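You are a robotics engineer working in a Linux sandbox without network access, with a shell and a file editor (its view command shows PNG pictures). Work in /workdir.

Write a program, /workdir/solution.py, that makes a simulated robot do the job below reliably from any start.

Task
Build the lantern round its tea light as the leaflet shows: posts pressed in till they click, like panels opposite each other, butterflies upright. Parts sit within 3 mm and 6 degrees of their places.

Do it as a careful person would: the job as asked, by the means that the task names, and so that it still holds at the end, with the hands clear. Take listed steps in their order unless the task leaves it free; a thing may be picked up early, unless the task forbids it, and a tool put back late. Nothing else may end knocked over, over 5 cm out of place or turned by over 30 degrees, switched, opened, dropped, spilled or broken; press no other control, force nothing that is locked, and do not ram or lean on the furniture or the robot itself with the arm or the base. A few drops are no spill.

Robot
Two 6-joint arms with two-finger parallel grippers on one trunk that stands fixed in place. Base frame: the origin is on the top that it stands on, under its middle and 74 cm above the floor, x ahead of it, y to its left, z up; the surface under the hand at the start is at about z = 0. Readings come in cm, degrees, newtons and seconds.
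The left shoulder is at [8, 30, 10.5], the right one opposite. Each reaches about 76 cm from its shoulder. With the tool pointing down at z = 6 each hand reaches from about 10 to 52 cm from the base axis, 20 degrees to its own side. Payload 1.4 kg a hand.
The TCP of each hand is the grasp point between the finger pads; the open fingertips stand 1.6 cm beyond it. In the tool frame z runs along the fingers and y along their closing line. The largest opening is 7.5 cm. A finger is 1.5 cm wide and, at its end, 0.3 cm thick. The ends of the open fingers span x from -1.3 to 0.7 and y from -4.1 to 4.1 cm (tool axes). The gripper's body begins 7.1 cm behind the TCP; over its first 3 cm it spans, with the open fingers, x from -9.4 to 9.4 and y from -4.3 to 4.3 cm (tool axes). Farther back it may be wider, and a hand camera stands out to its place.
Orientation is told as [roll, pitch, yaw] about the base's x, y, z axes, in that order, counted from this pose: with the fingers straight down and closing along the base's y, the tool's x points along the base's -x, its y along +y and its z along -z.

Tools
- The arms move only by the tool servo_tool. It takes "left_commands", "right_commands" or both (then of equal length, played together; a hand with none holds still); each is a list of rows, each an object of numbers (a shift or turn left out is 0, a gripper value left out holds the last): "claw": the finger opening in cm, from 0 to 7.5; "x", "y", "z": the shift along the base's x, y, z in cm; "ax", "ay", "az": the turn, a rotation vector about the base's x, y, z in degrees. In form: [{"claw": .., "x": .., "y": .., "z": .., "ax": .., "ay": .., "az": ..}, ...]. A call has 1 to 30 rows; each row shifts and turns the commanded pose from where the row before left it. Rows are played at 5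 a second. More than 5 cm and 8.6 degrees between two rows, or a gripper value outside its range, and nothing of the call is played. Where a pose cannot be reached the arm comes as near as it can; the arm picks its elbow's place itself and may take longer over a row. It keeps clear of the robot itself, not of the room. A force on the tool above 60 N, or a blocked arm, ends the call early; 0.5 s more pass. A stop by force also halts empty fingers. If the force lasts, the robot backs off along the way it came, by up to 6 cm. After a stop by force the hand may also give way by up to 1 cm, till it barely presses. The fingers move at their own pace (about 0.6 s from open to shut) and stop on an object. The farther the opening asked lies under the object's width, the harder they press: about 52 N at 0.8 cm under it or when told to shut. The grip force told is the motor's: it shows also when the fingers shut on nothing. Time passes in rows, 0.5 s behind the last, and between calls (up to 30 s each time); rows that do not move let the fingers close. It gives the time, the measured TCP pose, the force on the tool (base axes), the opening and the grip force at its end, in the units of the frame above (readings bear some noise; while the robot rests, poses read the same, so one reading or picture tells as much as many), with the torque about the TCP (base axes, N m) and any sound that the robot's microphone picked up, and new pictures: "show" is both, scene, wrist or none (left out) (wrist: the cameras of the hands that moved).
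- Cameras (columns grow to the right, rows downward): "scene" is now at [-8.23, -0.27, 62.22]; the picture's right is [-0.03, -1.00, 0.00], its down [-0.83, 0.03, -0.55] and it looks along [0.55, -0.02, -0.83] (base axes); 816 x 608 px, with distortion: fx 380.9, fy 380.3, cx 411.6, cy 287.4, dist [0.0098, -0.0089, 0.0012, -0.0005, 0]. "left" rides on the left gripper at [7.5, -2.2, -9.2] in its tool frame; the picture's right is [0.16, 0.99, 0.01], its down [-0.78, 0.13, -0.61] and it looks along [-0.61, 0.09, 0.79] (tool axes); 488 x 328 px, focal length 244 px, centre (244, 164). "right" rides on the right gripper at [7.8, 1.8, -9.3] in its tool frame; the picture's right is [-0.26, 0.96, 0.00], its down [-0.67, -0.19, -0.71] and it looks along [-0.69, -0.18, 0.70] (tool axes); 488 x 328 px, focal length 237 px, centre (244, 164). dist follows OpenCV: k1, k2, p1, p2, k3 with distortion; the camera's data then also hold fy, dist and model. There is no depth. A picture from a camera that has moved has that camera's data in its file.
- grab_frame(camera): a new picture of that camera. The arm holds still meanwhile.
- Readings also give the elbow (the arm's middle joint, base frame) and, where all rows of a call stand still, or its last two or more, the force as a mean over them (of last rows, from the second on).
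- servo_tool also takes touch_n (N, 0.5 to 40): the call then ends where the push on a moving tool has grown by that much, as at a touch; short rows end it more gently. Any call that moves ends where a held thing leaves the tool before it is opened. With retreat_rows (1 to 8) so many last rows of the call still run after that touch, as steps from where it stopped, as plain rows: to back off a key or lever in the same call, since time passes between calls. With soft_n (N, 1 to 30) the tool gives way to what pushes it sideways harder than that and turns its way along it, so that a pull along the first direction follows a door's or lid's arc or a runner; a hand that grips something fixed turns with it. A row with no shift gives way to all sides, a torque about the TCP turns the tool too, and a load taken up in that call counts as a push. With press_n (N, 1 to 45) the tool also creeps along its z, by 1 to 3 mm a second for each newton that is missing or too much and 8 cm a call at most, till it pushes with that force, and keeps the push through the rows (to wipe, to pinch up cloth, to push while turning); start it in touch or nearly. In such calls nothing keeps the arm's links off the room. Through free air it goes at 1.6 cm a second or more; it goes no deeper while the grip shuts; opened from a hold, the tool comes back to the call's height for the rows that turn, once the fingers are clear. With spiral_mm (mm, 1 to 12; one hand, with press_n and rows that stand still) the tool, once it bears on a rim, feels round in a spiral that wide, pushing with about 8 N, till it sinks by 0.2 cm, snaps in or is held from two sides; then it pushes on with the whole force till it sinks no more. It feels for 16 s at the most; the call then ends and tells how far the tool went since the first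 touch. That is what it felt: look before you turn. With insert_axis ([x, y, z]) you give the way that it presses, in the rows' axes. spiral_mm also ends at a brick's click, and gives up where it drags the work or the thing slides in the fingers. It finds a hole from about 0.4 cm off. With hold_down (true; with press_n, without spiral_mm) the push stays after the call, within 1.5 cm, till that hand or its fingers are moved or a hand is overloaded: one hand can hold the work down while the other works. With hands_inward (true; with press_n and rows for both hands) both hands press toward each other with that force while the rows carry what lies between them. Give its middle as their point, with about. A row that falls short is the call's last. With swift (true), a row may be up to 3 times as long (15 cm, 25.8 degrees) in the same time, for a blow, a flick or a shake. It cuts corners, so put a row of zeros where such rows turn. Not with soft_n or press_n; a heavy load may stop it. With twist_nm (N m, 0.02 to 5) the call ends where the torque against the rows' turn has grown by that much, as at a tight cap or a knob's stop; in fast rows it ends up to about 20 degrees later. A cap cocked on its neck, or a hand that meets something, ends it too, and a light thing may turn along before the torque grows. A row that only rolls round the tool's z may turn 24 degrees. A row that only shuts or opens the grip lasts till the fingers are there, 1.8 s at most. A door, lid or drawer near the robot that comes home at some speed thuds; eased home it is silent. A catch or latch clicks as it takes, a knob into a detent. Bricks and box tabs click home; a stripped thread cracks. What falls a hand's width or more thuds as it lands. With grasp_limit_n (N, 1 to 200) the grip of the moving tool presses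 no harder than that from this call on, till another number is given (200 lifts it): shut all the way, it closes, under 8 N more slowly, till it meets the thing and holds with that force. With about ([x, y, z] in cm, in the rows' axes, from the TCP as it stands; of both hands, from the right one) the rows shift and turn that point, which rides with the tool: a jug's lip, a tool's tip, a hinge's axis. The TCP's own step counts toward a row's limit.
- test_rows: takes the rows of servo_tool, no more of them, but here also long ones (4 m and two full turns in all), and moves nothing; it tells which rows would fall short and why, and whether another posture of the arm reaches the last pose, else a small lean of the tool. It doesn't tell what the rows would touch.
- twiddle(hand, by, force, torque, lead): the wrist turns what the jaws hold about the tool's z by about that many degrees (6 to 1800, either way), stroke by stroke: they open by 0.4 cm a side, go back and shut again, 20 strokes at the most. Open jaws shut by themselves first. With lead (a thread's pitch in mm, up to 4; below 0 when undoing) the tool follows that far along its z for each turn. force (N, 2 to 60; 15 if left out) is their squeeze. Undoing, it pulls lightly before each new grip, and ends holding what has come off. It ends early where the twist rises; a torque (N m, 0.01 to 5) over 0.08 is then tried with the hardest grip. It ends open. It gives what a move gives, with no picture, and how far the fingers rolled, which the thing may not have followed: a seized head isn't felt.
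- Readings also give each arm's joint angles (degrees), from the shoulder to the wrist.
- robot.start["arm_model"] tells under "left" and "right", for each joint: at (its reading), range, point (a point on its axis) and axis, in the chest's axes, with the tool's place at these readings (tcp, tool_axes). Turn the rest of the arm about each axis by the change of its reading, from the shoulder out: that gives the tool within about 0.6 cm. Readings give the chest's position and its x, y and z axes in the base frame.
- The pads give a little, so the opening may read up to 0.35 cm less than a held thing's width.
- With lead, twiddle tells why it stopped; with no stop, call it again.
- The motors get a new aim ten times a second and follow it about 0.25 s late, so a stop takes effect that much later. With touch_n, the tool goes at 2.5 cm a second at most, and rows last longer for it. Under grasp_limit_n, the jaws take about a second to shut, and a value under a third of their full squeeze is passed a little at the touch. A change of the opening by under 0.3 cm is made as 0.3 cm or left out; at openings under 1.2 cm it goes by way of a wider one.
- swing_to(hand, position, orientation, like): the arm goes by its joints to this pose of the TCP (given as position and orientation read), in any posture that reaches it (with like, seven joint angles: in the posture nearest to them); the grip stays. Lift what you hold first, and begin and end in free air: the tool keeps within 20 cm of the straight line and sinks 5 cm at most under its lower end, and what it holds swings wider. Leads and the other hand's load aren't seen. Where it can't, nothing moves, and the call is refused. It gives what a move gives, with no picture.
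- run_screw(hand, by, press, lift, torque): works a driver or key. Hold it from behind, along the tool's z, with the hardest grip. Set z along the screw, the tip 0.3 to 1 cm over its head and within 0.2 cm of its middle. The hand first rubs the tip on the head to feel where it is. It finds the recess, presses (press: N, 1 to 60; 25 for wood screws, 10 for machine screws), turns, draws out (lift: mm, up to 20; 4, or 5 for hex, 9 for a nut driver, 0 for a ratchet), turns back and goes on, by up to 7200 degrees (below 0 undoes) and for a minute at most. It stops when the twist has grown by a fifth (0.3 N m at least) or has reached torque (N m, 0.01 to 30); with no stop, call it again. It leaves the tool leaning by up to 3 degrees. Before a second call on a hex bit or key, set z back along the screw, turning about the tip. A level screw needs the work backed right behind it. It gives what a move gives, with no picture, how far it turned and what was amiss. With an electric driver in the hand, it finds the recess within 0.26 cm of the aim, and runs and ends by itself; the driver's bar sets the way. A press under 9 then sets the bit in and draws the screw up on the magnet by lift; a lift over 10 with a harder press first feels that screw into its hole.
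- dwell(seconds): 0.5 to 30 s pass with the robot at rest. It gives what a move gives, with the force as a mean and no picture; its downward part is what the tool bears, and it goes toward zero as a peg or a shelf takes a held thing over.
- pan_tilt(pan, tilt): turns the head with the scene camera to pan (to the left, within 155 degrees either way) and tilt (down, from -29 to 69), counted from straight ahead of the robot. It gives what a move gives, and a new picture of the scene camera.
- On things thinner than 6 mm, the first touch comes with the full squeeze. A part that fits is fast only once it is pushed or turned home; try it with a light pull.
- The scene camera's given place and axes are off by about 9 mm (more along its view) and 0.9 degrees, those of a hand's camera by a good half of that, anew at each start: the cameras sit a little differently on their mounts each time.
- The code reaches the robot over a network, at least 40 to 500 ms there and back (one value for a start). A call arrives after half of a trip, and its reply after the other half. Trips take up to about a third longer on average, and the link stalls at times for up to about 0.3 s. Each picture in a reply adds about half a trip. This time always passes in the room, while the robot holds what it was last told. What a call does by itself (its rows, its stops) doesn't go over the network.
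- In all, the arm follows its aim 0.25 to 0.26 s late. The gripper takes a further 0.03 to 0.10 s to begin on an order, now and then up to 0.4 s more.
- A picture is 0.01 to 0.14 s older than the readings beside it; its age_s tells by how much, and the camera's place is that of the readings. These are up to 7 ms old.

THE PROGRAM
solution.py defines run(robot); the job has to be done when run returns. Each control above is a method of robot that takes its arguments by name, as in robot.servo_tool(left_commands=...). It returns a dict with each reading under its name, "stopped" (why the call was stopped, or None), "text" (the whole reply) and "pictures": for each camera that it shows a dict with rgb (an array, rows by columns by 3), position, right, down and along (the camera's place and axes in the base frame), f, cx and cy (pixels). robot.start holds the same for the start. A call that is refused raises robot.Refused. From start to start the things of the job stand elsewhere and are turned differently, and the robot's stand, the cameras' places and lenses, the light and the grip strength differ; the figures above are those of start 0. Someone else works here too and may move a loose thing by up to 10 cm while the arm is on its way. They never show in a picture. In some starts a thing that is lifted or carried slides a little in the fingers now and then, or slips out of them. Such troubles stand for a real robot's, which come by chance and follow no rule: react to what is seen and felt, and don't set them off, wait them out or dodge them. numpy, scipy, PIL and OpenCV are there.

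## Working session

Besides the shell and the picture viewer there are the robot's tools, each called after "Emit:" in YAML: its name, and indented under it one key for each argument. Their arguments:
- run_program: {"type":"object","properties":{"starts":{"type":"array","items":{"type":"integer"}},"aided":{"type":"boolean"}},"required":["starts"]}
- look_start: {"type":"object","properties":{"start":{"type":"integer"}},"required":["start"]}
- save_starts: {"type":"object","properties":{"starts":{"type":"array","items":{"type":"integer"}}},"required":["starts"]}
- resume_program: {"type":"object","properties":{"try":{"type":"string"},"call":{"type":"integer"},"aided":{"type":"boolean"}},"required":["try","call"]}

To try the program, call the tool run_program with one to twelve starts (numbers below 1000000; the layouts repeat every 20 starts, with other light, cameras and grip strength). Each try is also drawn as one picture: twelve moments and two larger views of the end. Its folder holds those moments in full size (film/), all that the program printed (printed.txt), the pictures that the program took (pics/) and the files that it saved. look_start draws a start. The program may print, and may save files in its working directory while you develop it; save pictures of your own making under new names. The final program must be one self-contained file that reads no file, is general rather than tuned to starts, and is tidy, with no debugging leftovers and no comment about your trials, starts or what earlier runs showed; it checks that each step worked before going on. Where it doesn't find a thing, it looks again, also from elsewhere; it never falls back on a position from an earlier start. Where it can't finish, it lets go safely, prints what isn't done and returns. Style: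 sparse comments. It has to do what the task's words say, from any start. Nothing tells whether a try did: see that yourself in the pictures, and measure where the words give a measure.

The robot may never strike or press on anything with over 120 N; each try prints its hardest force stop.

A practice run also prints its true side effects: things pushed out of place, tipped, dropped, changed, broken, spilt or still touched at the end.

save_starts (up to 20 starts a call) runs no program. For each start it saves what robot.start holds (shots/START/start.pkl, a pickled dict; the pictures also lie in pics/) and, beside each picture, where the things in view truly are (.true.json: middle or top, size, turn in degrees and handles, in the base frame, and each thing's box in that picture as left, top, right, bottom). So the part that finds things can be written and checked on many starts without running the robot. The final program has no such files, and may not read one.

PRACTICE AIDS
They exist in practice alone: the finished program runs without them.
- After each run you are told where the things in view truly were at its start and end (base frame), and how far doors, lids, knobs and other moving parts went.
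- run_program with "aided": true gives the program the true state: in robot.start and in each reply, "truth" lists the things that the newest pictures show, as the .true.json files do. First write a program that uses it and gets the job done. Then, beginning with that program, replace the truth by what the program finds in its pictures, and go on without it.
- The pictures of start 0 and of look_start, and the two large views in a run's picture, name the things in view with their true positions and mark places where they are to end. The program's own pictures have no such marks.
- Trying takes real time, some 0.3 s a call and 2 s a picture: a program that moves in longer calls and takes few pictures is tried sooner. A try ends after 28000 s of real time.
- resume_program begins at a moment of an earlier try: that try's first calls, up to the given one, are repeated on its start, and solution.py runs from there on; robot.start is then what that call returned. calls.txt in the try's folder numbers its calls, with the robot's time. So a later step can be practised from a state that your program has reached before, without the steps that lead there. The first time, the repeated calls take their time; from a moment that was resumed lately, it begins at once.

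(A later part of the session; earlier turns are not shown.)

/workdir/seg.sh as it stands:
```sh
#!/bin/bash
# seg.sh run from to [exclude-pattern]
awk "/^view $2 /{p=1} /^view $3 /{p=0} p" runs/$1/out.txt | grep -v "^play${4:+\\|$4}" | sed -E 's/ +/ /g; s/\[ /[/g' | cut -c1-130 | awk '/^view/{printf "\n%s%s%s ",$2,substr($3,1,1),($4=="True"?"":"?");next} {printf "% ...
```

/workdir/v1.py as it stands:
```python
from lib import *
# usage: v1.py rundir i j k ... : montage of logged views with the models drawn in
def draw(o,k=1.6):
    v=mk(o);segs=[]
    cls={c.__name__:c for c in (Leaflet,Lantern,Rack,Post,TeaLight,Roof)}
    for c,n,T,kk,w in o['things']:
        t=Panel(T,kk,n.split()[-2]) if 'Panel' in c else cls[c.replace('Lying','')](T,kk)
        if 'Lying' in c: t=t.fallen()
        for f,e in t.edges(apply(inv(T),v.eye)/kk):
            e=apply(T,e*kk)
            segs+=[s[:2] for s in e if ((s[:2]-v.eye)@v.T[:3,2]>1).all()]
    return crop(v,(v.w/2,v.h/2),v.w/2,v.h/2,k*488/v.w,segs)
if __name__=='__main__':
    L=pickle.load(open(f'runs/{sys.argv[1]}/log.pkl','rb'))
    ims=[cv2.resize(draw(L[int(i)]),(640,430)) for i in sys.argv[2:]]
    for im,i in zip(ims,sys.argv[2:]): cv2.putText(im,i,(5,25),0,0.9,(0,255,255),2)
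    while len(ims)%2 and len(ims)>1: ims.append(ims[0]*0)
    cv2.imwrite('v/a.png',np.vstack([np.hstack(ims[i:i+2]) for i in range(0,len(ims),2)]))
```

```bash
cd /workdir && cat src/things.py
```

```text
# ---------------------------------------------------------------- the things of the kit

BASE_TOP, SOCKET = 1.41, 3.64
POST_LENGTH, POST_HALF = 9.6, 0.648
PEG_LENGTH, PEG_HALF = 0.89, 0.36
POST_TOP = BASE_TOP + POST_LENGTH - PEG_LENGTH
PANEL_HALF = np.array([3.3, 0.1, 4.125])
EAVES, KNOB = 4.52, 0.95
PAD = np.array([-0.25, 0, 0.5])
TIP = np.array([0, 0, 1.6])


def quartered(edges):
    return np.vstack([apply(turned(yaw), edges) for yaw in (0, 90, 180, 270)])


def pinch(at, lean, pad=PAD):
    """The tool's pose in which this point of its fingers is at that place."""
    return tool_pose(at, 0, lean) @ shift(-pad)


class Thing:
    """A rigid thing at pose T, k times its nominal size, with the parts that stand in it.

    Its solids are boxes (middle, half sizes). It is searched for at its turns, in steps of one cell;
    spread tells how far (3 shifts, 3 turns) a fit may then move it.
    """

    solids = ()
    turns, cell = (0,), 0.2
    spread = (0.5, 0.5, 0.002, 0.01, 0.01, 4)

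    def __init__(self, T, k=1.0):
        self.T, self.k = T, k
        self.parts = []

    def edges(self, eye):
        """Pairs of a picture's feature and the edges that show in it, in the thing's frame."""
        return []

    def marks(self, eye):
        """Pairs of a feature and of points (brighter, darker) that tell the thing from afar."""
        marks = []
        for feature, edges in self.edges(eye):
            pairs = []
            for a, b, c in edges:
                across = unit(c - a - unit(b - a) * ((c - a) @ unit(b - a))) * 1.6 * self.cell
                n = min(8, int(norm(b - a) / (5 * self.cell)) + 1)
                pairs += [[p + across, p - across] for p in np.linspace(a, b, 2 * n + 1)[1::2]]
            marks.append((feature, np.array(pairs)))
        return marks

    def boxes(self, margin=0.0, T=None):
        T = self.T if T is None else T
        return [(T @ shift(np.multiply(at, self.k)), np.multiply(half, self.k) + margin) for at, half in self.solids]

    def move(self, T):
        for part in self.parts:
            part.T = T @ inv(self.T) @ part.T
        self.T = T

    def scan(self, view, span, turns=None, count=1, T=None, tilts=((0, 0),)):
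        """Slides and turns the thing about T; gives the best scores with their poses."""
        T, turns = self.T if T is None else T, turns or self.turns
        poses = [pose(rot([*tilt, 0]) @ rot(Z * turn) @ T[:3, :3], T[:3, 3]) for turn in turns for tilt in tilts]
        marks = [[(feature, pair) for feature, pairs in self.marks(apply(inv(P), view.eye) / self.k)
                  for pair in apply(P, pairs * self.k) - T[:3, 3]] for P in poses]
        n = int(span / self.cell)
        rim = 2 + int(max(np.abs(pair[:, :2]).max() for row in marks for _, pair in row) / self.cell)
        cells = np.stack(np.mgrid[-n - rim:n + rim + 1, -n - rim:n + rim + 1], -1) @ [X, Y]

        @lru_cache(None)
        def plane(feature, level):
            uv = view.project(T[:3, 3] + (cells + Z * level) * self.cell)
            clear = view.inside(uv) & (sample(view.hidden, uv) < 0.5)
            return np.where(clear, sample(getattr(view, feature), uv), np.nan)

        def patch(feature, offset):
            i, j, level = np.round(offset / self.cell).astype(int)
            return plane(feature, level)[rim + i:rim + i + 2 * n + 1, rim + j:rim + j + 2 * n + 1]

        scores = np.zeros((len(poses), 2 * n + 1, 2 * n + 1), np.float32)
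        for index, row in enumerate(marks):
            for feature, (bright, dark) in row:
                step = np.nan_to_num(patch(feature, bright) - patch(feature, dark), copy=False)
                scores[index] += step / (np.abs(step) + 20)
            scores[index] /= len(row)
        best, found = scores.max(0), []
        for _ in range(count):
            i, j = np.unravel_index(np.argmax(best), best.shape)
            found.append((best[i, j], shift(cells[rim + i, rim + j] * self.cell) @ poses[scores[:, i, j].argmax()]))
            cv2.circle(best, (int(j), int(i)), 12, -1, -1)
        return found

    def fit(self, views, T, hiding=(), spread=None, reaches=(4, 3, 2, 1.5, 1.5), pivot=(0, 0, 0), scaling=1e-5):
        """Draws the thing's edges, begun at T, onto the pictures; the result holds the pose T and size k."""
        def place(x):
            return T @ shift(pivot) @ pose(rot(x[3:6]), x[:3]) @ inv(shift(pivot))

        def hiders(x):
            own = [box for part in self.parts for box in part.boxes(-0.03, place(x) @ inv(self.T) @ part.T)]
            return [*hiding, *self.boxes(-0.08, place(x)), *own]

        sights = [Sight(view, lambda x, edges=edges: apply(place(x), edges * x[6]), getattr(view, feature), hiders)
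                  for view in views for feature, edges in self.edges(apply(inv(T), view.eye) / self.k)]
        fit = Fit(sights, np.r_[np.zeros(6), self.k], [*(spread or self.spread), scaling], reaches)
        fit.T, fit.k = place(fit.x), fit.x[6]
        return fit


class Leaflet(Thing):
    name = "leaflet"
    turns, cell, likely = range(-40, 41, 2), 0.5, 0.42
    LEAN = pose(rot(Y * 29.5), 0)
    RIM = [[0, 20.2, 14], [0, 20.2, 0], [0, 0, 0], [0, -20.2, 0], [0, -20.2, 14]]

    def edges(self, eye):
        edges = apply(self.LEAN, outline(self.RIM)[:4])
        return [("blue", edges), ("grey", edges)]

    def boxes(self, margin=0.0, T=None):
        return [((self.T if T is None else T) @ self.LEAN @ shift([5, 0, 15]), np.array([5, 22, 15]) + margin)]


class Lantern(Thing):
    name = "base"
    solids = [([0, 0, BASE_TOP / 2], [5, 5, BASE_TOP / 2])]
    turns, level, likely = range(-44, 46, 4), 0, 0.3

    def edges(self, eye):
        posts = [inv(self.T) @ part.T for part in self.parts if isinstance(part, Post)]
        sockets = [outline(CORNERS * 0.39 + corner * SOCKET + Z * BASE_TOP, -1) for corner in CORNERS
                   if all(corner @ T[:3, 3] < SOCKET for T in posts)]
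        edges = [("pale", np.vstack([outline(CORNERS * 5 + Z * BASE_TOP), *sockets]))]
        if eye[2] > POST_TOP + 7:
            edges += [("blue", apply(pose(T[:3, :3], T[:3, 3] / self.k), Post.TOP)) for T in posts]
        return edges


class Rack(Thing):
    name = "rack"
    solids = [([0, 0, 0.6], [6.72, 8.44, 0.6]), ([-2.32, 0, 1.7], [3.9, 6.7, 0.5])]
    turns, cell, level, likely = range(0, 360, 4), 0.3, 0, 0.42
    ROWS = (-6.05, -2.02, 2.02, 6.05)

    def edges(self, eye):
        return [("wood", silhouette(eye, block(*self.solids[0])))]

    def rows(self, kind):
        if not self.parts:
            return self.ROWS
        return [(inv(self.T) @ part.T)[1, 3] / self.k for part in self.parts if isinstance(part, kind)]

    def marks(self, eye):
        dyed = [[[x, y, 8.8], [4.56, y + x / 4, 1.2]] for y in self.rows(Panel) for x in (-5.1, -3.2, -1.4, 0.5)]
        tops = [[[4.56, y, 9.96], [4.56 + x, y, 9.96]] for y in self.rows(Post) for x in (-1.2, 1.2)]
        stocked = [(feature, np.array(pairs)) for feature, pairs in (("dyed", dyed), ("blue", tops)) if pairs]
        return super().marks(eye) + stocked

    def stock(self, view):
        """Notes its posts and panels; the two most teal of these are the butterfly panels."""
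        slots = [self.T @ shift(np.array([-2.32, y, 9.3]) * self.k) for y in self.ROWS]
        band = np.linspace([-2.4, 0, -0.8], [2.4, 0, -0.8], 15)
        slots.sort(key=lambda T: np.median(sample(view.tint[..., 0], view.project(apply(T, band)))))
        self.parts = [Panel(T, self.k, colour) for T, colour in zip(slots, ("purple", "purple", "teal", "teal"))]
        self.parts += [Post(self.T @ shift(np.array([4.56, y, 9.96]) * self.k), self.k) for y in self.ROWS]


class Part(Thing):
    """A thing to be built in; T is at the middle of its top.

    It meets its seat's mouth at rise above the seat, is dipped in by dip, and is in once it has sunk by bite.
    It is aimed within leeway, and may be off by slides in the fingers and by play in its seat.
    While it is held, the camera looks at its cue, or past it through windows (shares of the picture's width).
    """

    likeness, lookalikes = (0, 90, 180, 270), (0,)
    span, tilts, reaches, needed = 1.3, ((0, 0),), (4, 3, 2, 1.5, 1.5), 0.6
    squeeze, lift, glides = 200, 2.5, (0,)
    cue, windows, afar = np.zeros(3), (), 30
    leeway = (0.04, 0.04, 0.1, 0.4, 0.4, 0.4)

    def __init__(self, T, k):
        super().__init__(T, k)
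        self.sighting = self.origin = self.lying = None
        self.clicked = False

    @property
    def foot(self):
        return shift(-Z * self.height * self.k)

    @property
    def alike(self):
        """The turns of its frame that leave it as it is."""
        return [turned(yaw) for yaw in self.likeness]

    def outline(self):
        return np.vstack([apply(T, box_points(half, 1.6)) for T, half in self.boxes(T=np.eye(4))])

    def held(self):
        """The model by which the hand's camera sees it between the fingers."""
        return self

    def pad(self, view, T):
        return apply(inv(T) @ view.tool, PAD)

    def swung(self, view, T):
        pad = self.pad(view, T)
        return [T @ shift(pad) @ pose(rot(Y * angle), 0) @ shift(-pad) for angle in range(-15, 16)]

    def slips(self, view):
        """Groups of poses that it may have slipped to, each after how much better they must fit to be believed."""
        return [(0.025, [T @ shift([slant * slide, 0, slide]) for T in self.swung(view, self.T)
                         for slide in np.arange(-2.1, 0.5, 0.15) for slant in (-0.25, 0, 0.25)])]

    def in_hand(self, view, hiding):
        """Fits it as it hangs between the pads, where it may have slid or swung from T."""
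        def fitted(T):
            return self.fit([view], T, hiding, self.slides, pivot=self.pad(view, T))

        sights = [Sight(view, lambda T, edges=edges: apply(T, edges * self.k), blur(getattr(view, feature), 1.2))
                  for feature, edges in self.edges(apply(inv(self.T), view.eye) / self.k)]
        for sight in sights:
            sight.lay(self.T)
        best = fitted(self.T)
        for doubt, poses in self.slips(view):
            if best.share + doubt < 1:
                poses.sort(key=lambda T: -sum(sight.support(T).sum() for sight in sights))
                moved = best_fit(map(fitted, poses[:3]))
                trace("slips", doubt, best.share, moved.share)
                best = moved if moved.share > best.share + doubt else best
        return best

    def convinces(self, fit, view):
        return fit.share > self.needed and fit.count >= 15

    def plausible(self, view, T, hiding):
        """Whether a place that the search has turned up is worth a closer look."""
        return True

    def spot(self, view, span, hiding):
        """Finds the part near where it is thought to be; tells whether it did."""
        likeliest = self.scan(view, span, tilts=self.tilts)[0][1]
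        starts = [likeliest @ turned(yaw) for yaw in self.lookalikes] + [self.T]
        fit = best_fit(self.fit([view], T, hiding, reaches=self.reaches) for T in starts)
        trace("spot", self.name, fit.share, fit.count, gap(fit.T, self.T))
        if not self.convinces(fit, view):
            return False
        self.T = min((fit.T @ turn for turn in self.alike), key=lambda T: norm(gap(T, self.T)))
        return True

    def confirm(self, view, hiding):
        """Tells whether the part is still where it was seen; with that earlier view, its distance is measured too."""
        before = self.T[:3, 3]
        if not self.spot(view, 1.3, hiding):
            return False
        if self.sighting:
            ray = unit(self.T[:3, 3] - view.eye)
            slant, off = np.cross([ray, before - self.T[:3, 3]], unit(before - self.sighting.eye))
            crossing = shift(ray * (slant @ off) / (slant @ slant + 0.01)) @ self.T
            fit = self.fit([self.sighting, view], crossing, hiding, (0.5, 0.5, 0.6, *self.spread[3:]), self.reaches)
            trace("stereo", fit.share, norm(slant), gap(crossing, self.T)[:3], gap(fit.T, self.T))
            self.sighting = view
            if fit.share > 0.65:
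                self.T = fit.T
        return True


class Post(Part):
    name = "post"
    solids = [([0, 0, -POST_LENGTH / 2], [POST_HALF, POST_HALF, POST_LENGTH / 2])]
    turns, cell, level, likely = range(0, 90, 9), 0.07, POST_LENGTH, 0.66
    spread, reaches = (0.3, 0.3, 0.002, 0.01, 0.01, 6), (2.5, 2, 1.5, 1.5)
    height, width, opening, lift = POST_LENGTH, 1.28, 2.8, 4.0
    rise, dip, bite = PEG_LENGTH, 0.45, 0.25
    cue = -Z * 11
    leeway = (0.035, 0.035, 0.1, 0.6, 0.6, 0.8)
    play = (0.2, 0.2, 0.05, 0.01, 0.01, 3)
    TOP = quartered([[[0.64, 0.27, 0], [0.64, 0.64, 0], [0.3, 0.3, 0]],
                     [[0.27, 0.64, 0], [0.64, 0.64, 0], [0.3, 0.3, 0]],
                     [[0.3, 0.27, 0], [0.64, 0.27, 0], [0.6, 0.6, 0]],
                     [[0.27, 0.3, 0], [0.27, 0.64, 0], [0.6, 0.6, 0]],
                     [[0.3, -0.27, 0], [0.3, 0.27, 0], [0, 0, 0]]])

    def edges(self, eye):
        return [("blue", self.TOP)] + (self.flanks(eye) if self.sighting else [])

    def marks(self, eye):
        return super().marks(eye)[:1]

    def flanks(self, eye):
        edges = silhouette(eye, block(-Z * 3.5, [POST_HALF, POST_HALF, 3.5]))
        return [("colour", edges[edges[:, 0, 2] != edges[:, 1, 2]])]

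    def confirm(self, view, hiding):
        flanks = PostFlanks(self.T, self.k)
        return super().confirm(view, hiding) or flanks.fit([view], self.T, hiding, reaches=(1.5,)).share > 0.6

    def held(self):
        return HeldPost(self.T, self.k)

    def fallen(self):
        return LyingPost(self)

    def grips(self):
        """Poses of the tool in the part's frame, each after its cost."""
        return [(abs(lean - 15) / 15 + (3 - depth) / 1.5, pinch(-Z * depth, lean))
                for lean in (5, 15, 22, 30, 38) for depth in (3, 2.2)]


class PostFlanks(Post):
    spread = (0.03, 0.03, 0.002, 0.3, 0.3, 0.5)

    def edges(self, eye):
        return self.flanks(eye)


class HeldPost(Post):
    solids = ()
    slides = (0.05, 0.04, 0.02, 0.4, 0.5, 0.5)

    def edges(self, eye):
        o, p, end, neck = POST_HALF, PEG_HALF, -POST_LENGTH, PEG_LENGTH - POST_LENGTH
        back = -X if abs(eye[1]) > 1.5 * o else Z
        lines = [([o, o, neck] + 1.3 * back, [o, o, neck], Y), ([o, o, neck], [o, p + 0.1, neck], -Z),
                 ([p, p, end] + 0.4 * back, [p, p, end], Y), ([p, p, end], [p, -p, end], -Z),
                 ([p, -p, end], [p, -p, end + 0.4], -Y), ([o, -0.26, neck], [o, -o, neck], -Z),
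                 ([o, -o, neck], [o, -o, neck + 1.5], -Y)]
        rounded = np.array([[a, b, a + 0.1 * out] for a, b, out in lines]) - X * 0.05
        return [("pale", rounded * [*np.sign(eye[:2]), 1])]

    def slide(self, view):
        """How far it has slid up from T, told by where the dark line of its groove ends."""
        near = np.sign(apply(inv(self.T), view.eye))
        z = np.arange(self.pad(view, self.T)[2] - 1.5, 2, 0.02)
        lines = [[POST_HALF * near[0], y * near[1], 0] for y in (-0.42, 0.02, 0.42)] + z[:, None, None] * Z
        light = sample(view.light, view.project(apply(self.T, lines * self.k)))
        groove = np.clip(light[:, ::2] - light[:, 1:2], -0.1, 0.1).mean(1)
        return z[np.argmax(np.cumsum(groove - 0.04))] * self.k + 0.04

    def slips(self, view):
        return [(0.2, self.swung(view, self.T))]


class Panel(Part):
    """Where the hand has no room to follow, it is let glide down the last of its grooves."""

    solids, likeness = [(-Z * PANEL_HALF, PANEL_HALF)], (0, 180)
    turns, cell = range(-8, 9, 2), 0.1
    spread = (0.3, 0.3, 0.002, 3, 0.01, 3)
    height, width, opening, lift = 2 * PANEL_HALF[2], 0.2, 2.3, 4.2
    rise, dip, bite = POST_TOP - BASE_TOP, 0.7, 0.5
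    glides = (0, 0.7, 1.4, 2.1, 2.8, 3.5)
    cue = np.array([-3.6, 0, -8.9])
    play = (0.04, 0.2, 0.3, 1, 0.3, 2)
    RIM = np.vstack([s * np.array([[3.3, 0, 3.9], [3.08, 0, 4.125], [-3.08, 0, 4.125], [-3.3, 0, 3.9]])
                     for s in (1, -1)]) - Z * PANEL_HALF

    def __init__(self, T, k, colour):
        super().__init__(T, k)
        self.colour, self.name = colour, colour + " panel"

    def edges(self, eye):
        return [(self.colour, silhouette(eye, np.vstack([self.RIM + Y * 0.1, self.RIM - Y * 0.1])))]

    def held(self):
        return HeldPanel(self.T, self.k, self.colour)

    def fallen(self):
        return LyingPanel(self)

    def grips(self):
        return [(abs(lean - 10) / 15 + abs(depth - 3.2) / 2 + abs(along) / 3, pinch([along, 0, -depth], lean))
                for lean, depth, along in product((2, 10, 16, 22, 29, 36, 44), (2.2, 3.2, 4.4), (-2.2, -1.2, 0))]


class HeldPanel(Panel):
    """Seen edge-on, its face mirrors the surroundings; the near rim and its bright upper chamfer stand out."""

    solids = ()
    slides = (0.07, 0.04, 0.2, 0.4, 0.3, 0.5)

    def edges(self, eye):
        foot, knee, top = self.RIM[[7, 0, 1]] * [np.sign(eye[0]), 1, 1]
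        sides = [[foot + Y * y, knee + Y * y, foot] for y in (0.1, -0.1)]
        tip, *chamfer = [[a + Y * 0.1, a - Y * 0.1, b] for a, b in ((foot, knee), (knee, top), (top, knee))]
        return super().edges(eye) + [(self.colour, np.array(sides + [tip] * 6)), ("blue", np.array(chamfer * 5))]

    def slips(self, view):
        slid = [self.T @ shift(Z * z) for z in np.arange(-2.4, 1.5, 0.06)]
        return [(0.025, slid), (0.09, [swung for T in slid for swung in self.swung(view, T)])]


class TeaLight(Part):
    name = "tea light"
    solids, likeness = [([0, 0, -0.75], [1.5, 1.5, 0.75])], range(0, 360, 6)
    level, likely, span = 2.5, 0.58, 3
    spread = (0.5, 0.5, 0.6, 0.01, 0.01, 0.01)
    height, width, opening, squeeze = 1.5, 3.6, 5.2, 8
    rise, dip, bite = 0.5, 0.4, 0.12
    windows, afar = (0.5,), 16
    leeway = (0.05, 0.05, 0.12, 1, 1, 5)
    slides = (0.1, 0.04, 0.1, 0.4, 2, 0.01)
    play = (0.2, 0.2, 0.2, 0.01, 0.01, 3)
    RIM = outline(circle(1.79, -0.07, 20))

    def edges(self, eye):
        return [("blue", self.RIM)]

    def marks(self, eye):
        rim = super().marks(eye)[0][1]
        wall = [[0.5 * p * [1, 1, 0], p] for p in circle(1.8, -0.8) if unit(p[:2]) @ unit(eye[:2]) > 0.3]
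        return [("blue", rim), ("grey", rim[::2]), ("pale", np.vstack([rim * [[0.4], [1.05]], wall, wall]))]

    def convinces(self, fit, view):
        """From close by, the dark wick tells it from the base's empty ring, and that it is the right way up."""
        middle = sample(view.light, view.project(apply(fit.T, box_points([0.45, 0.45, 0], 0.06))))
        far = norm((view.tool - fit.T)[:3, 3]) > 4.5
        return super().convinces(fit, view) and (far or np.median(middle) - middle.min() > 0.045)

    def held(self):
        return ShadedTeaLight(self.T, self.k)

    def grips(self):
        return [(abs(lean - 3) / 8, pinch(-Z * self.k, lean, TIP))
                for lean in (-37, -31, -24, -16, -7, 3, 12, 22, 30, 35, 39, 42)]


class ShadedTeaLight(TeaLight):
    def edges(self, eye):
        return [("colour", self.RIM)]


class Roof(Part):
    name = "roof"
    solids = [([0, 0, -4.93], [4.71, 4.71, 0.42]), ([0, 0, -4], [3.1, 3.1, 0.55]),
              ([0, 0, -2.9], [1.44, 1.44, 0.53]), ([0, 0, -1.1], [0.95, 0.95, 1.1])]
    turns, level, likely, span = range(0, 90, 6), 6.36, 0.42, 3
    tilts = [(a, b) for a in range(-10, 11, 5) for b in range(-10, 11, 5) if a * a + b * b < 150]
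    spread, reaches = (0.5, 0.5, 0.7, 4, 4, 4), (7, 5, 4, 3, 2, 1.5)
    height, width, opening = 5.36, 1.85, 3.8
    rise, dip, bite = 0.74, 0.55, 0.33
    windows = (0.15, 0.85)
    leeway = (0.04, 0.04, 0.12, 0.5, 0.5, 0.5)
    slides = (0.2, 0.1, 0.2, 2, 3, 2)
    play = spread
    SLOPE = unit([3.265, 0, -2.15])
    DOTS = np.array([[2.59, y, 1.396 - EAVES] for y in (-1.15, 0, 1.15)])

    def edges(self, eye):
        eaves, top, ring = CORNERS * 4.71 - Z * EAVES, CORNERS * 1.445 + Z * (2.15 - EAVES), circle(0.25, 0, 8)
        dots = np.vstack([outline(dot + ring[:, :1] * self.SLOPE + ring[:, 1:2] * Y, -1) for dot in self.DOTS])
        frame = np.vstack([outline(eaves), outline(top), np.stack([eaves, top, 0 * top], 1)])
        return [("colour", frame), ("pale", quartered(dots))]

    def marks(self, eye):
        side = unit(np.cross(eye, Z))
        disc = circle(1, 0, 12)[:, :2] @ [side, unit(np.cross(eye, side))]
        knob = np.stack([0.45 * disc, 1.45 * disc], 1) - Z * KNOB
        eaves = quartered([[[4.1, y, 0.4 - EAVES], [5.5, y, -EAVES]] for y in (-3.3, -1.1, 1.1, 3.3)])
        dots = quartered([[dot + 0.65 * s * self.SLOPE, dot] for dot in self.DOTS for s in (1, -1)])
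        marks = [("teal", knob), ("pale", knob[:, ::-1]), ("grey", eaves)]
        return marks + [("pale", dots)] if norm(eye) < 45 else marks

    def grips(self):
        return [(abs(lean - 10) / 10, pinch(-Z * KNOB * self.k, lean)) for lean in (-8, 2, 10, 18, 27, 36)]


class Lying(Part):
    """A part that has fallen over; z is normal to its upper face, and x points to its top."""

    likeness, lookalikes = (0,), (0, 180)
    turns, cell = range(0, 180, 6), 0.25
    spread, reaches = (0.6, 0.6, 0.8, 10, 10, 6), (8, 6, 4, 3, 2, 1.5)

    def __init__(self, part):
        super().__init__(shift(part.T[:3, 3]), part.k)
        self.part, self.name, self.origin = part, "fallen " + part.name, self.T

    @property
    def standing(self):
        """The part's own frame in this one."""
        return pose(self.AXES, np.array([self.part.height / 2, 0, -self.height / 2]) * self.k)

    def grips(self):
        return [(abs(lean) / 12 + (x + 2.9), upright([x, 0, 0.3 - self.height], yaw) @ pinch([0, 0, 0], lean, TIP))
                for lean, x, yaw in product((-20, -10, 0, 10, 20, 30), (-2.9, -2.2, -1.5, 0.5, 2.8), (0, 180))]

    def odd_grips(self, boxes):
        """Grips that only serve to get it out from among the boxes."""
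        return []


class LyingPost(Lying):
    solids = [(-Z * POST_HALF, [POST_LENGTH / 2, POST_HALF, POST_HALF])]
    level, likely, needed = 2.3, 0.4, 0.8
    tilts = [(0, 0), (12, 0), (-12, 0), (0, 12), (0, -12)]
    spread = (0.6, 0.6, 0.8, 2, 8, 6)
    height, width, opening = 2 * POST_HALF, Post.width, 3.1
    topward = np.zeros(3)
    AXES = np.array([-Z, Y, X]).T
    ENDS = np.array([[[[s * x, y, 0] for y in (-0.45, 0, 0.45)] for x in np.linspace(4.05, 4.6, 6)] for s in (1, -1)])

    def edges(self, eye):
        end, neck = POST_LENGTH / 2, PEG_LENGTH - POST_LENGTH / 2
        face = outline([[neck, -POST_HALF, 0], [end, -POST_HALF, 0], [end, POST_HALF, 0], [neck, POST_HALF, 0]])[:3]
        peg = outline([[neck, PEG_HALF, 0], [-end, PEG_HALF, 0], [-end, -PEG_HALF, 0], [neck, -PEG_HALF, 0]])[:3]
        return [("blue", np.vstack([face, face[1:2], face[1:2]] + [peg + Z * (PEG_HALF - POST_HALF)] * 3))]

    def marks(self, eye):
        sides = [[[x, 0.4 * s, 0], [x, 1.3 * s, -0.6]] for x in np.linspace(-4, 4, 6) for s in (1, -1)]
        ends = [[[4.3 * s, y, 0], [5.6 * s, y, -0.6]] for y in (-0.3, 0.3) for s in (1, -1)]
        return [(feature, np.array(sides + ends)) for feature in ("blue", "grey")]

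    def odd_grips(self, boxes):
        """Rolled and skewed ones; fingers that close askew turn it, and that takes room."""
        grips = []
        for x, skew in product((-3.2, 0, 4), (0, 25, -25)):
            at = upright(X * x, skew)
            hemmed = max(0, -clearance(apply(self.T @ at @ shift(-X * x), self.outline()), boxes).min())
            for lean, roll, yaw in product(range(-30, 31, 15), (0, 14, -14, 26, -26), (0, 180)):
                tips = at @ pose(rot(X * roll) @ rot(Z * yaw), Z * (0.3 + abs(roll) / 50 - self.height))
                effort = np.abs([lean / 15, roll / 10, skew / 12, x / 3, 10 * hemmed]).sum()
                grips.append((effort, tips @ pinch([0, 0, 0], lean, TIP)))
        return grips

    def plausible(self, view, T, hiding):
        fits = [self.fit([view], T @ turned(yaw), hiding, reaches=self.reaches) for yaw in self.lookalikes]
        return self.convinces(best_fit(fits), view)

    def spot(self, view, span, hiding):
        """Its peg is bright in the middle, and its grooved top at the sides; the latest views count the most."""
        found = super().spot(view, span, hiding)
        ends = apply(self.T, self.ENDS * self.k)
        if found and view.shows(ends).all() and not behind(view.eye, ends.reshape(-1, 3), hiding).any():
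            top, peg = sample(view.light, view.project(ends)).mean(1) @ [1, -2, 1]
            self.topward = 0.7 * self.topward + (top - peg) * self.T[:3, 0]
        if self.topward @ self.T[:3, 0] < 0:
            self.T = self.T @ turned(180)
        return found


class LyingPanel(Lying):
    solids = [(-Z * 0.1, PANEL_HALF[[2, 0, 1]])]
    level, likely = 1.2, 0.45
    tilts = [(a, b) for a in range(-51, 52, 17) for b in range(-51, 52, 17) if a * a + b * b < 3000]
    height, width, opening, squeeze = 0.2, 2 * PANEL_HALF[0], 7.5, 15
    AXES = np.array([Y, Z, X]).T
    DOTS = np.array([[x, 0.78 * n, 0] for x in (3.3, -3.3) for n in range(-3, 4)])
    WINGS = [outline(circle(radius, 0) + [x, y, 0])[:8] * [1, s, 1]
             for x, y, radius in ((1.55, 1.72, 0.8), (-1.5, 1.36, 0.6)) for s in (1, -1)]

    def __init__(self, part):
        super().__init__(part)
        self.likeness, self.motif = ((0,), self.WINGS) if part.colour == "teal" else ((0, 180), [])

    def edges(self, eye):
        white = [outline(circle(0.17, 0, 4) + dot) for dot in self.DOTS] + self.motif
        return [(self.part.colour, outline(CORNERS * PANEL_HALF[[2, 0, 1]])), ("pale", np.vstack(white))]

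    def marks(self, eye):
        rim = np.array([[3.7, y, 0] for y in (-2.4, 0, 2.4)] + [[x, 2.9, 0] for x in (-3, -1, 1, 3)])
        rim = np.stack([rim, rim + np.array([X] * 3 + [Y] * 4)], 1)
        motif = np.array([[[2.7, 2.6 * s, 0], [1.45, 1.45 * s, 0]] for s in (1, -1)])
        dots = np.stack([self.DOTS, self.DOTS * [0.86, 1, 1]], 1)
        marks = [(self.part.colour, np.vstack([rim, -rim, motif, -motif]))]
        return marks + [("pale", dots[::2])] if norm(eye) < 28 else marks
```

```bash
cd /workdir && ./seg.sh 037_start135 48 72; echo; ./seg.sh 037_start135 166 290 candidates
```

```text
48l at [0.05 0.01 -0.03 -0.07 0.05 0.12]; shut 1.26; shut 0.0; DROPPED post [27.81 2.02 9.88]; TROUBLE test drop ; 
49l spot post 0.26 9 [-1.21 -0.2 0. -0. 0. 26.38]; 
50l spot post 0.25 9 [-1.32 -0.25 0. -0. -0. 34.92]; 
51l spot post 0.31 11 [-0.99 -0.1 -0. 0. 0. 62. ]; 
52l spot post 0.36 15 [-0.36 -0.85 0. -0. -0. 53.91]; 
53s candidates fallen post [(0.66, 16.0, -6.0), (0.51, 34.0, 1.0), (0.47, 24.0, -3.0), (0.46, 21.0, -30.0)]; 
54r spot fallen post 0.94 101 [0.43 -0.45 -0.26 -8.2 -0.28 2.85]; 
55r spot fallen post 0.97 106 [-0.09 0.31 -0.45 -0.03 -1.31 -3.48]; stereo 0.89 0.47 [0.12 0.04 -0.25] [0.11 0.01 -0.29 3.15 -1.09 2.31]; 
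56r spot fallen post 0.94 102 [-0.01 -0.05 0.11 -1.06 1.5 1.1 ]; stereo 0.87 0.51 [0. 0.05 -0.09] [0.01 0.05 -0.11 1.51 -0.63 -0.87]; ODD [0. -26.] 0.0; 
57r spot fallen post 0.81 13 [0.14 0.3 -0. 1.06 -0.65 -1.58]; 
58r at [0.04 0.06 -0.08 -0.17 -0.08 -0.07]; shut 1.26; 
59r 
60r STOP stopped in row 7 (right hand): the force on the tool passed its limit at 60 N (the readings are from after the stop); the com; STOP stopped in row 1 (right hand): the held thing left the tool; the commanded pose is now the measured one None; TROUBLE the fallen post could not be handed over as it lay ; 
61s candidates fallen post [(0.5, 34.0, 1.0), (0.47, 24.0, -4.0), (0.4, 29.0, 1.0), (0.37, 15.0, 37.0)]; 
62l spot fallen post 0.8 93 [-0.38 0.27 0.09 4.19 -1.19 2.12]; 
63l spot fallen post 0.84 92 [-0.12 0.27 0.65 4.65 -0.07 -0.44]; stereo 0.79 0.39 [0.05 -0.21 -0.57] [0.05 -0.23 -0.48 -5.91 -1.32 -0.53]; 
64l spot fallen post 0.84 97 [0.1 0.13 -0.21 -5.34 -0.47 -1.55]; stereo 0.79 0.43 [-0.16 0.01 0.41] [-0.11 -0.13 0.25 4.08 -1.28 1.48]; 
65r spot fallen post 0.96 65 [-0.13 -0.75 0.49 -2.61 -11.91 -0.82]; stereo 0.85 0.41 [0.33 0.61 -1.54] [0.11 0.83 -0.44 -0.21 0.26 -0.1 ]; 
66r spot fallen post 0.79 55 [-0.23 -0.4 0.45 -15.28 -11.56 -5.74]; 
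67r at [-0.09 -0.26 -2.46 -3.38 2.11 -0.56]; TROUBLE the fingers did not close on the fallen post ; 
68r spot post 0.67 26 [-0.98 0.77 -0. -0. -0. 3.73]; PLAN post 2.8 left [-0.37 0. -1.78] 15.0; 
69l spot post 0.92 34 [0.06 0.09 -0. -0. -0. -9.23]; 
70l spot post 0.84 31 [0.01 -0.01 -0. -0. -0. -0.99]; 
71l at [-0.03 0.03 -0.06 -1.19 -0.95 0.52]; shut 1.22; shut 0.0; DROPPED post [26.03 2.83 10.62]; TROUBLE test drop ; 


166l track True 0.82 195 [-0.09 0.05 -0. 0.29]; SEATED post None 0.86 80 [-0.07 0.04 0.01 -0. 0. -1.68]; DONE post 1639.7; 
167s 
168s 
169r 
170r 
171l spot fallen post 0.62 68 [-0.08 -0.06 -1.55 -0.62 1.44 0.28]; 
172l spot fallen post 0.35 39 [-0.38 0.18 -0.2 -8.25 -2.19 -0.27]; 
173r 
174l 
175r spot fallen post 0.61 62 [-0.07 -2.54 -0.02 0.31 -11.36 -0.2 ]; 
176r spot fallen post 0.58 59 [-0.18 -0.52 -0.73 -0.61 24.06 170.5 ]; 
177r 
178l 
179r spot fallen post 0.47 52 [0.14 -2.33 -0.24 0.83 -15.93 -177.97]; 
180r spot fallen post 0.56 62 [-0.9 -1.99 1.74 -2.59 -17.04 -178.28]; 
181l TROUBLE the fallen post is not to be found ; 
182s 
183r? spot fallen post 0.19 23 [1.76 1.32 1.09 -5.41 -14.92 -149.18]; 
184r? spot fallen post 0.35 36 [2.75 -2.11 -0.21 5.57 14.25 41.9 ]; 
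185s 
186l? spot fallen post 0.01 1 [-0.37 0.57 0.45 -1.44 1.92 -3.66]; 
187l? spot fallen post 0.07 8 [-2.19 0.48 -0.2 -8.44 -10. 69.84]; 
188r 
189r 
190l spot fallen post 0.56 62 [0.23 0.24 0.21 -2.4 16.06 178.1 ]; 
191l spot fallen post 0.38 43 [-0.09 0.1 -0.41 -9.31 -1.59 -0.83]; 
192r 
193l 
194r spot fallen post 0.59 61 [-0.08 -2.51 -0.05 0.13 -11.34 -0.2 ]; 
195r spot fallen post 0.67 68 [-0.57 -1.78 0.3 4.04 -1.46 1.59]; 
196r 
197l 
198r spot fallen post 0.44 48 [0.27 -2.23 -0.37 -0.88 16.11 178.88]; 
199r spot fallen post 0.63 69 [-0.91 -2.05 1.67 -1.31 -16.28 -178.39]; 
200l TROUBLE the fallen post is not to be found ; 
201s 
202s 
203r 
204r 
205l spot fallen post 0.75 82 [-0.1 0.01 -0.93 0.61 0.57 1.51]; 
206l spot fallen post 0.38 42 [-0.01 0.12 0.14 3.9 19.24 178.07]; 
207l spot fallen post 0.61 67 [0.09 -0.17 -0.39 2.19 -0.29 0.61]; TROUBLE the fallen post lies where it cannot be picked up ; 
208s 
209s 
210l? spot fallen post 0.02 2 [-0.36 0.49 0.15 -0.39 0.28 -2.59]; 
211l? spot fallen post 0.09 11 [-2.25 -0.07 -0.07 -6.09 2.36 69.33]; 
212r 
213r spot fallen post 0.68 63 [-0.06 -0.07 -0.05 -0.02 -0.21 1.29]; 
214r spot fallen post 0.94 58 [-0.25 0.26 0.01 -0.53 0.07 -178.49]; 
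215r spot fallen post 0.95 58 [0.03 0.01 -0.08 -0.61 -18.66 -179.02]; stereo 0.94 0.04 [0.02 -0. -0.04] [0.1 -0.03 -0.48 0.28 -1.97 0.09]; 
216r spot fallen post 0.67 59 [0.06 -0.35 0.39 -6.79 35.97 174.36]; TROUBLE the fallen post lies where it cannot be picked up ; 
217s 
218s 
219r 
220r 
221l spot fallen post 0.67 74 [-0.52 -0.9 -1.36 -0.59 1.09 -2.02]; 
222l spot fallen post 0.57 59 [2.84 0.06 -0.47 6.02 -10.12 -62.12]; 
223r 
224l 
225r spot fallen post 0.63 64 [-0.06 -2.95 -0.01 8.82 -0.26 3.99]; 
226r spot fallen post 0.6 61 [-0.42 -1.77 -0.15 0.44 0.02 2.8 ]; 
227r 
228l 
229r spot fallen post 0.49 55 [0.21 -3.31 -0.35 18.15 0.24 -176.12]; 
230r spot fallen post 0.33 33 [0.11 -0. -0.21 -1.37 0.36 1.11]; 
231l TROUBLE the fallen post is not to be found ; 
232s 
233s 
234r 
235r 
236l spot fallen post 0.69 72 [-0.43 -0.64 -1.28 -12.16 0.39 -5.59]; 
237l spot fallen post 0.57 59 [2.85 0.07 -0.46 5.77 -9.42 -62.38]; 
238r 
239l 
240r spot fallen post 0.6 61 [-0.06 -3.09 0.1 10.62 -0.38 4.32]; 
241r spot fallen post 0.65 66 [-0.5 -1.79 0.09 0.78 -0.3 2.99]; 
242r 
243l 
244r spot fallen post 0.5 57 [-0.18 -2.08 0.33 1.15 -11.56 2.56]; 
245r spot fallen post 0.19 19 [0.01 -0. -0.08 -1.34 0.13 1.76]; 
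246l TROUBLE the fallen post is not to be found ; 
247s 
248s 
249r 
250r spot fallen post 0.68 60 [-0.06 -0.37 -0.11 -2.46 18.22 177.66]; 
251r spot fallen post 0.95 58 [-0.25 0. -0.04 1.86 18.58 178.89]; 
252r spot fallen post 0.93 53 [0.08 -0.01 -0.21 2.83 54.79 171.31]; stereo 0.96 0.04 [-0.02 0. 0.04] [0.14 -0.01 -0.06 0.27 -9.19 0.06]; 
253r spot fallen post 0.71 67 [-0.03 -0.18 0.12 -20.62 -0.67 176.69]; 
254r spot fallen post 0.25 24 [0.54 1.09 0.41 1.97 -17.81 163.44]; 
255r at [0.05 -0.02 -0.03 0.16 -0.03 -0.05]; shut 1.15; 
256r 
257r TROUBLE the fallen post could not be handed over as it lay ; 
258s 
259s 
260r spot fallen post 0.64 70 [-0.17 -0.54 -0.18 -4.11 1.1 179.43]; 
261r spot fallen post 0.63 62 [0.64 -0.31 -0.87 2.38 8.18 1.81]; 
262r spot post 0.89 58 [-0.26 0.24 0.22 -1.42 2.32 1.84]; PLAN post 1.18 right [-0.37 0. -2.58] 15.0; 
263r spot post 0.89 93 [-0.1 -0.12 0.18 1.6 -2.21 0.66]; stereo 0.93 0.65 [-0.05 0.03 0.05] [-0.04 0.04 0.06 -0.23 -0.05 -0.29]; 
264r at [-0.02 0.04 0.11 -0.07 -0.41 0.13]; shut 1.26; 
265r track True 0.29 49 [-0.16 -0.1 0. 2.3 ]; 
266s 
267s TROUBLE the base is not to be found ; 
268r track True 0.27 43 [-0.09 0.5 0. 1.7 ]; 
269s 
270s TROUBLE the base is not to be found ; 
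271r track True 0.16 26 [-0.05 0.04 0. 0.54]; 
272s 
273s TROUBLE the base is not to be found ; 
274r track True 0.18 32 [-0.28 -0.25 0. 1.77]; 
275s 
276s TROUBLE the base is not to be found ; 
277r 
278r 
279r spot post 0.92 73 [0.51 -0.74 -0.05 -0.5 -0.52 -0.61]; PLAN post 1.19 right [-0.37 0. -2.58] 15.0; 
280r spot post 0.94 102 [-0.14 0.03 0.16 1.45 1.52 0.57]; stereo 0.61 0.06 [0.16 -0.08 -0.16] [-0. 0. 0. -0.08 -0.09 0.02]; 
281r at [0.01 0.01 0.01 0.09 0.22 0.03]; shut 1.22; 
282r track True 0.18 29 [0.3 -0.06 0. 0.45]; 
283s 
284s TROUBLE the base is not to be found ; 
285r track True 0.18 30 [-0. 0.08 0. -0.25]; 
286s 
287s TROUBLE the base is not to be found ; Traceback (most recent call last):;  File "solution.py", line 2300, in run;  builder.build(to_do);  ~~~~~~~~~~~~~^^^^^^^;  File "solution.py", line 2266, in build;  self.build_in(parts, seat);  ~~~~~~~~~~~~~^^^^^^^^^^^^^;  File "solution.py", line 2241, in build_in;  raise Failed(reason); <run_path>.Failed: the base is not to be found; ; 
288r 
289r cpu 235.23; 
```

```bash
cd /workdir && python3 v1.py 037_start135 53 58 60 61 167 214 251 255 && cp v/a.png v/b1.png
```

```text
(no output)
```

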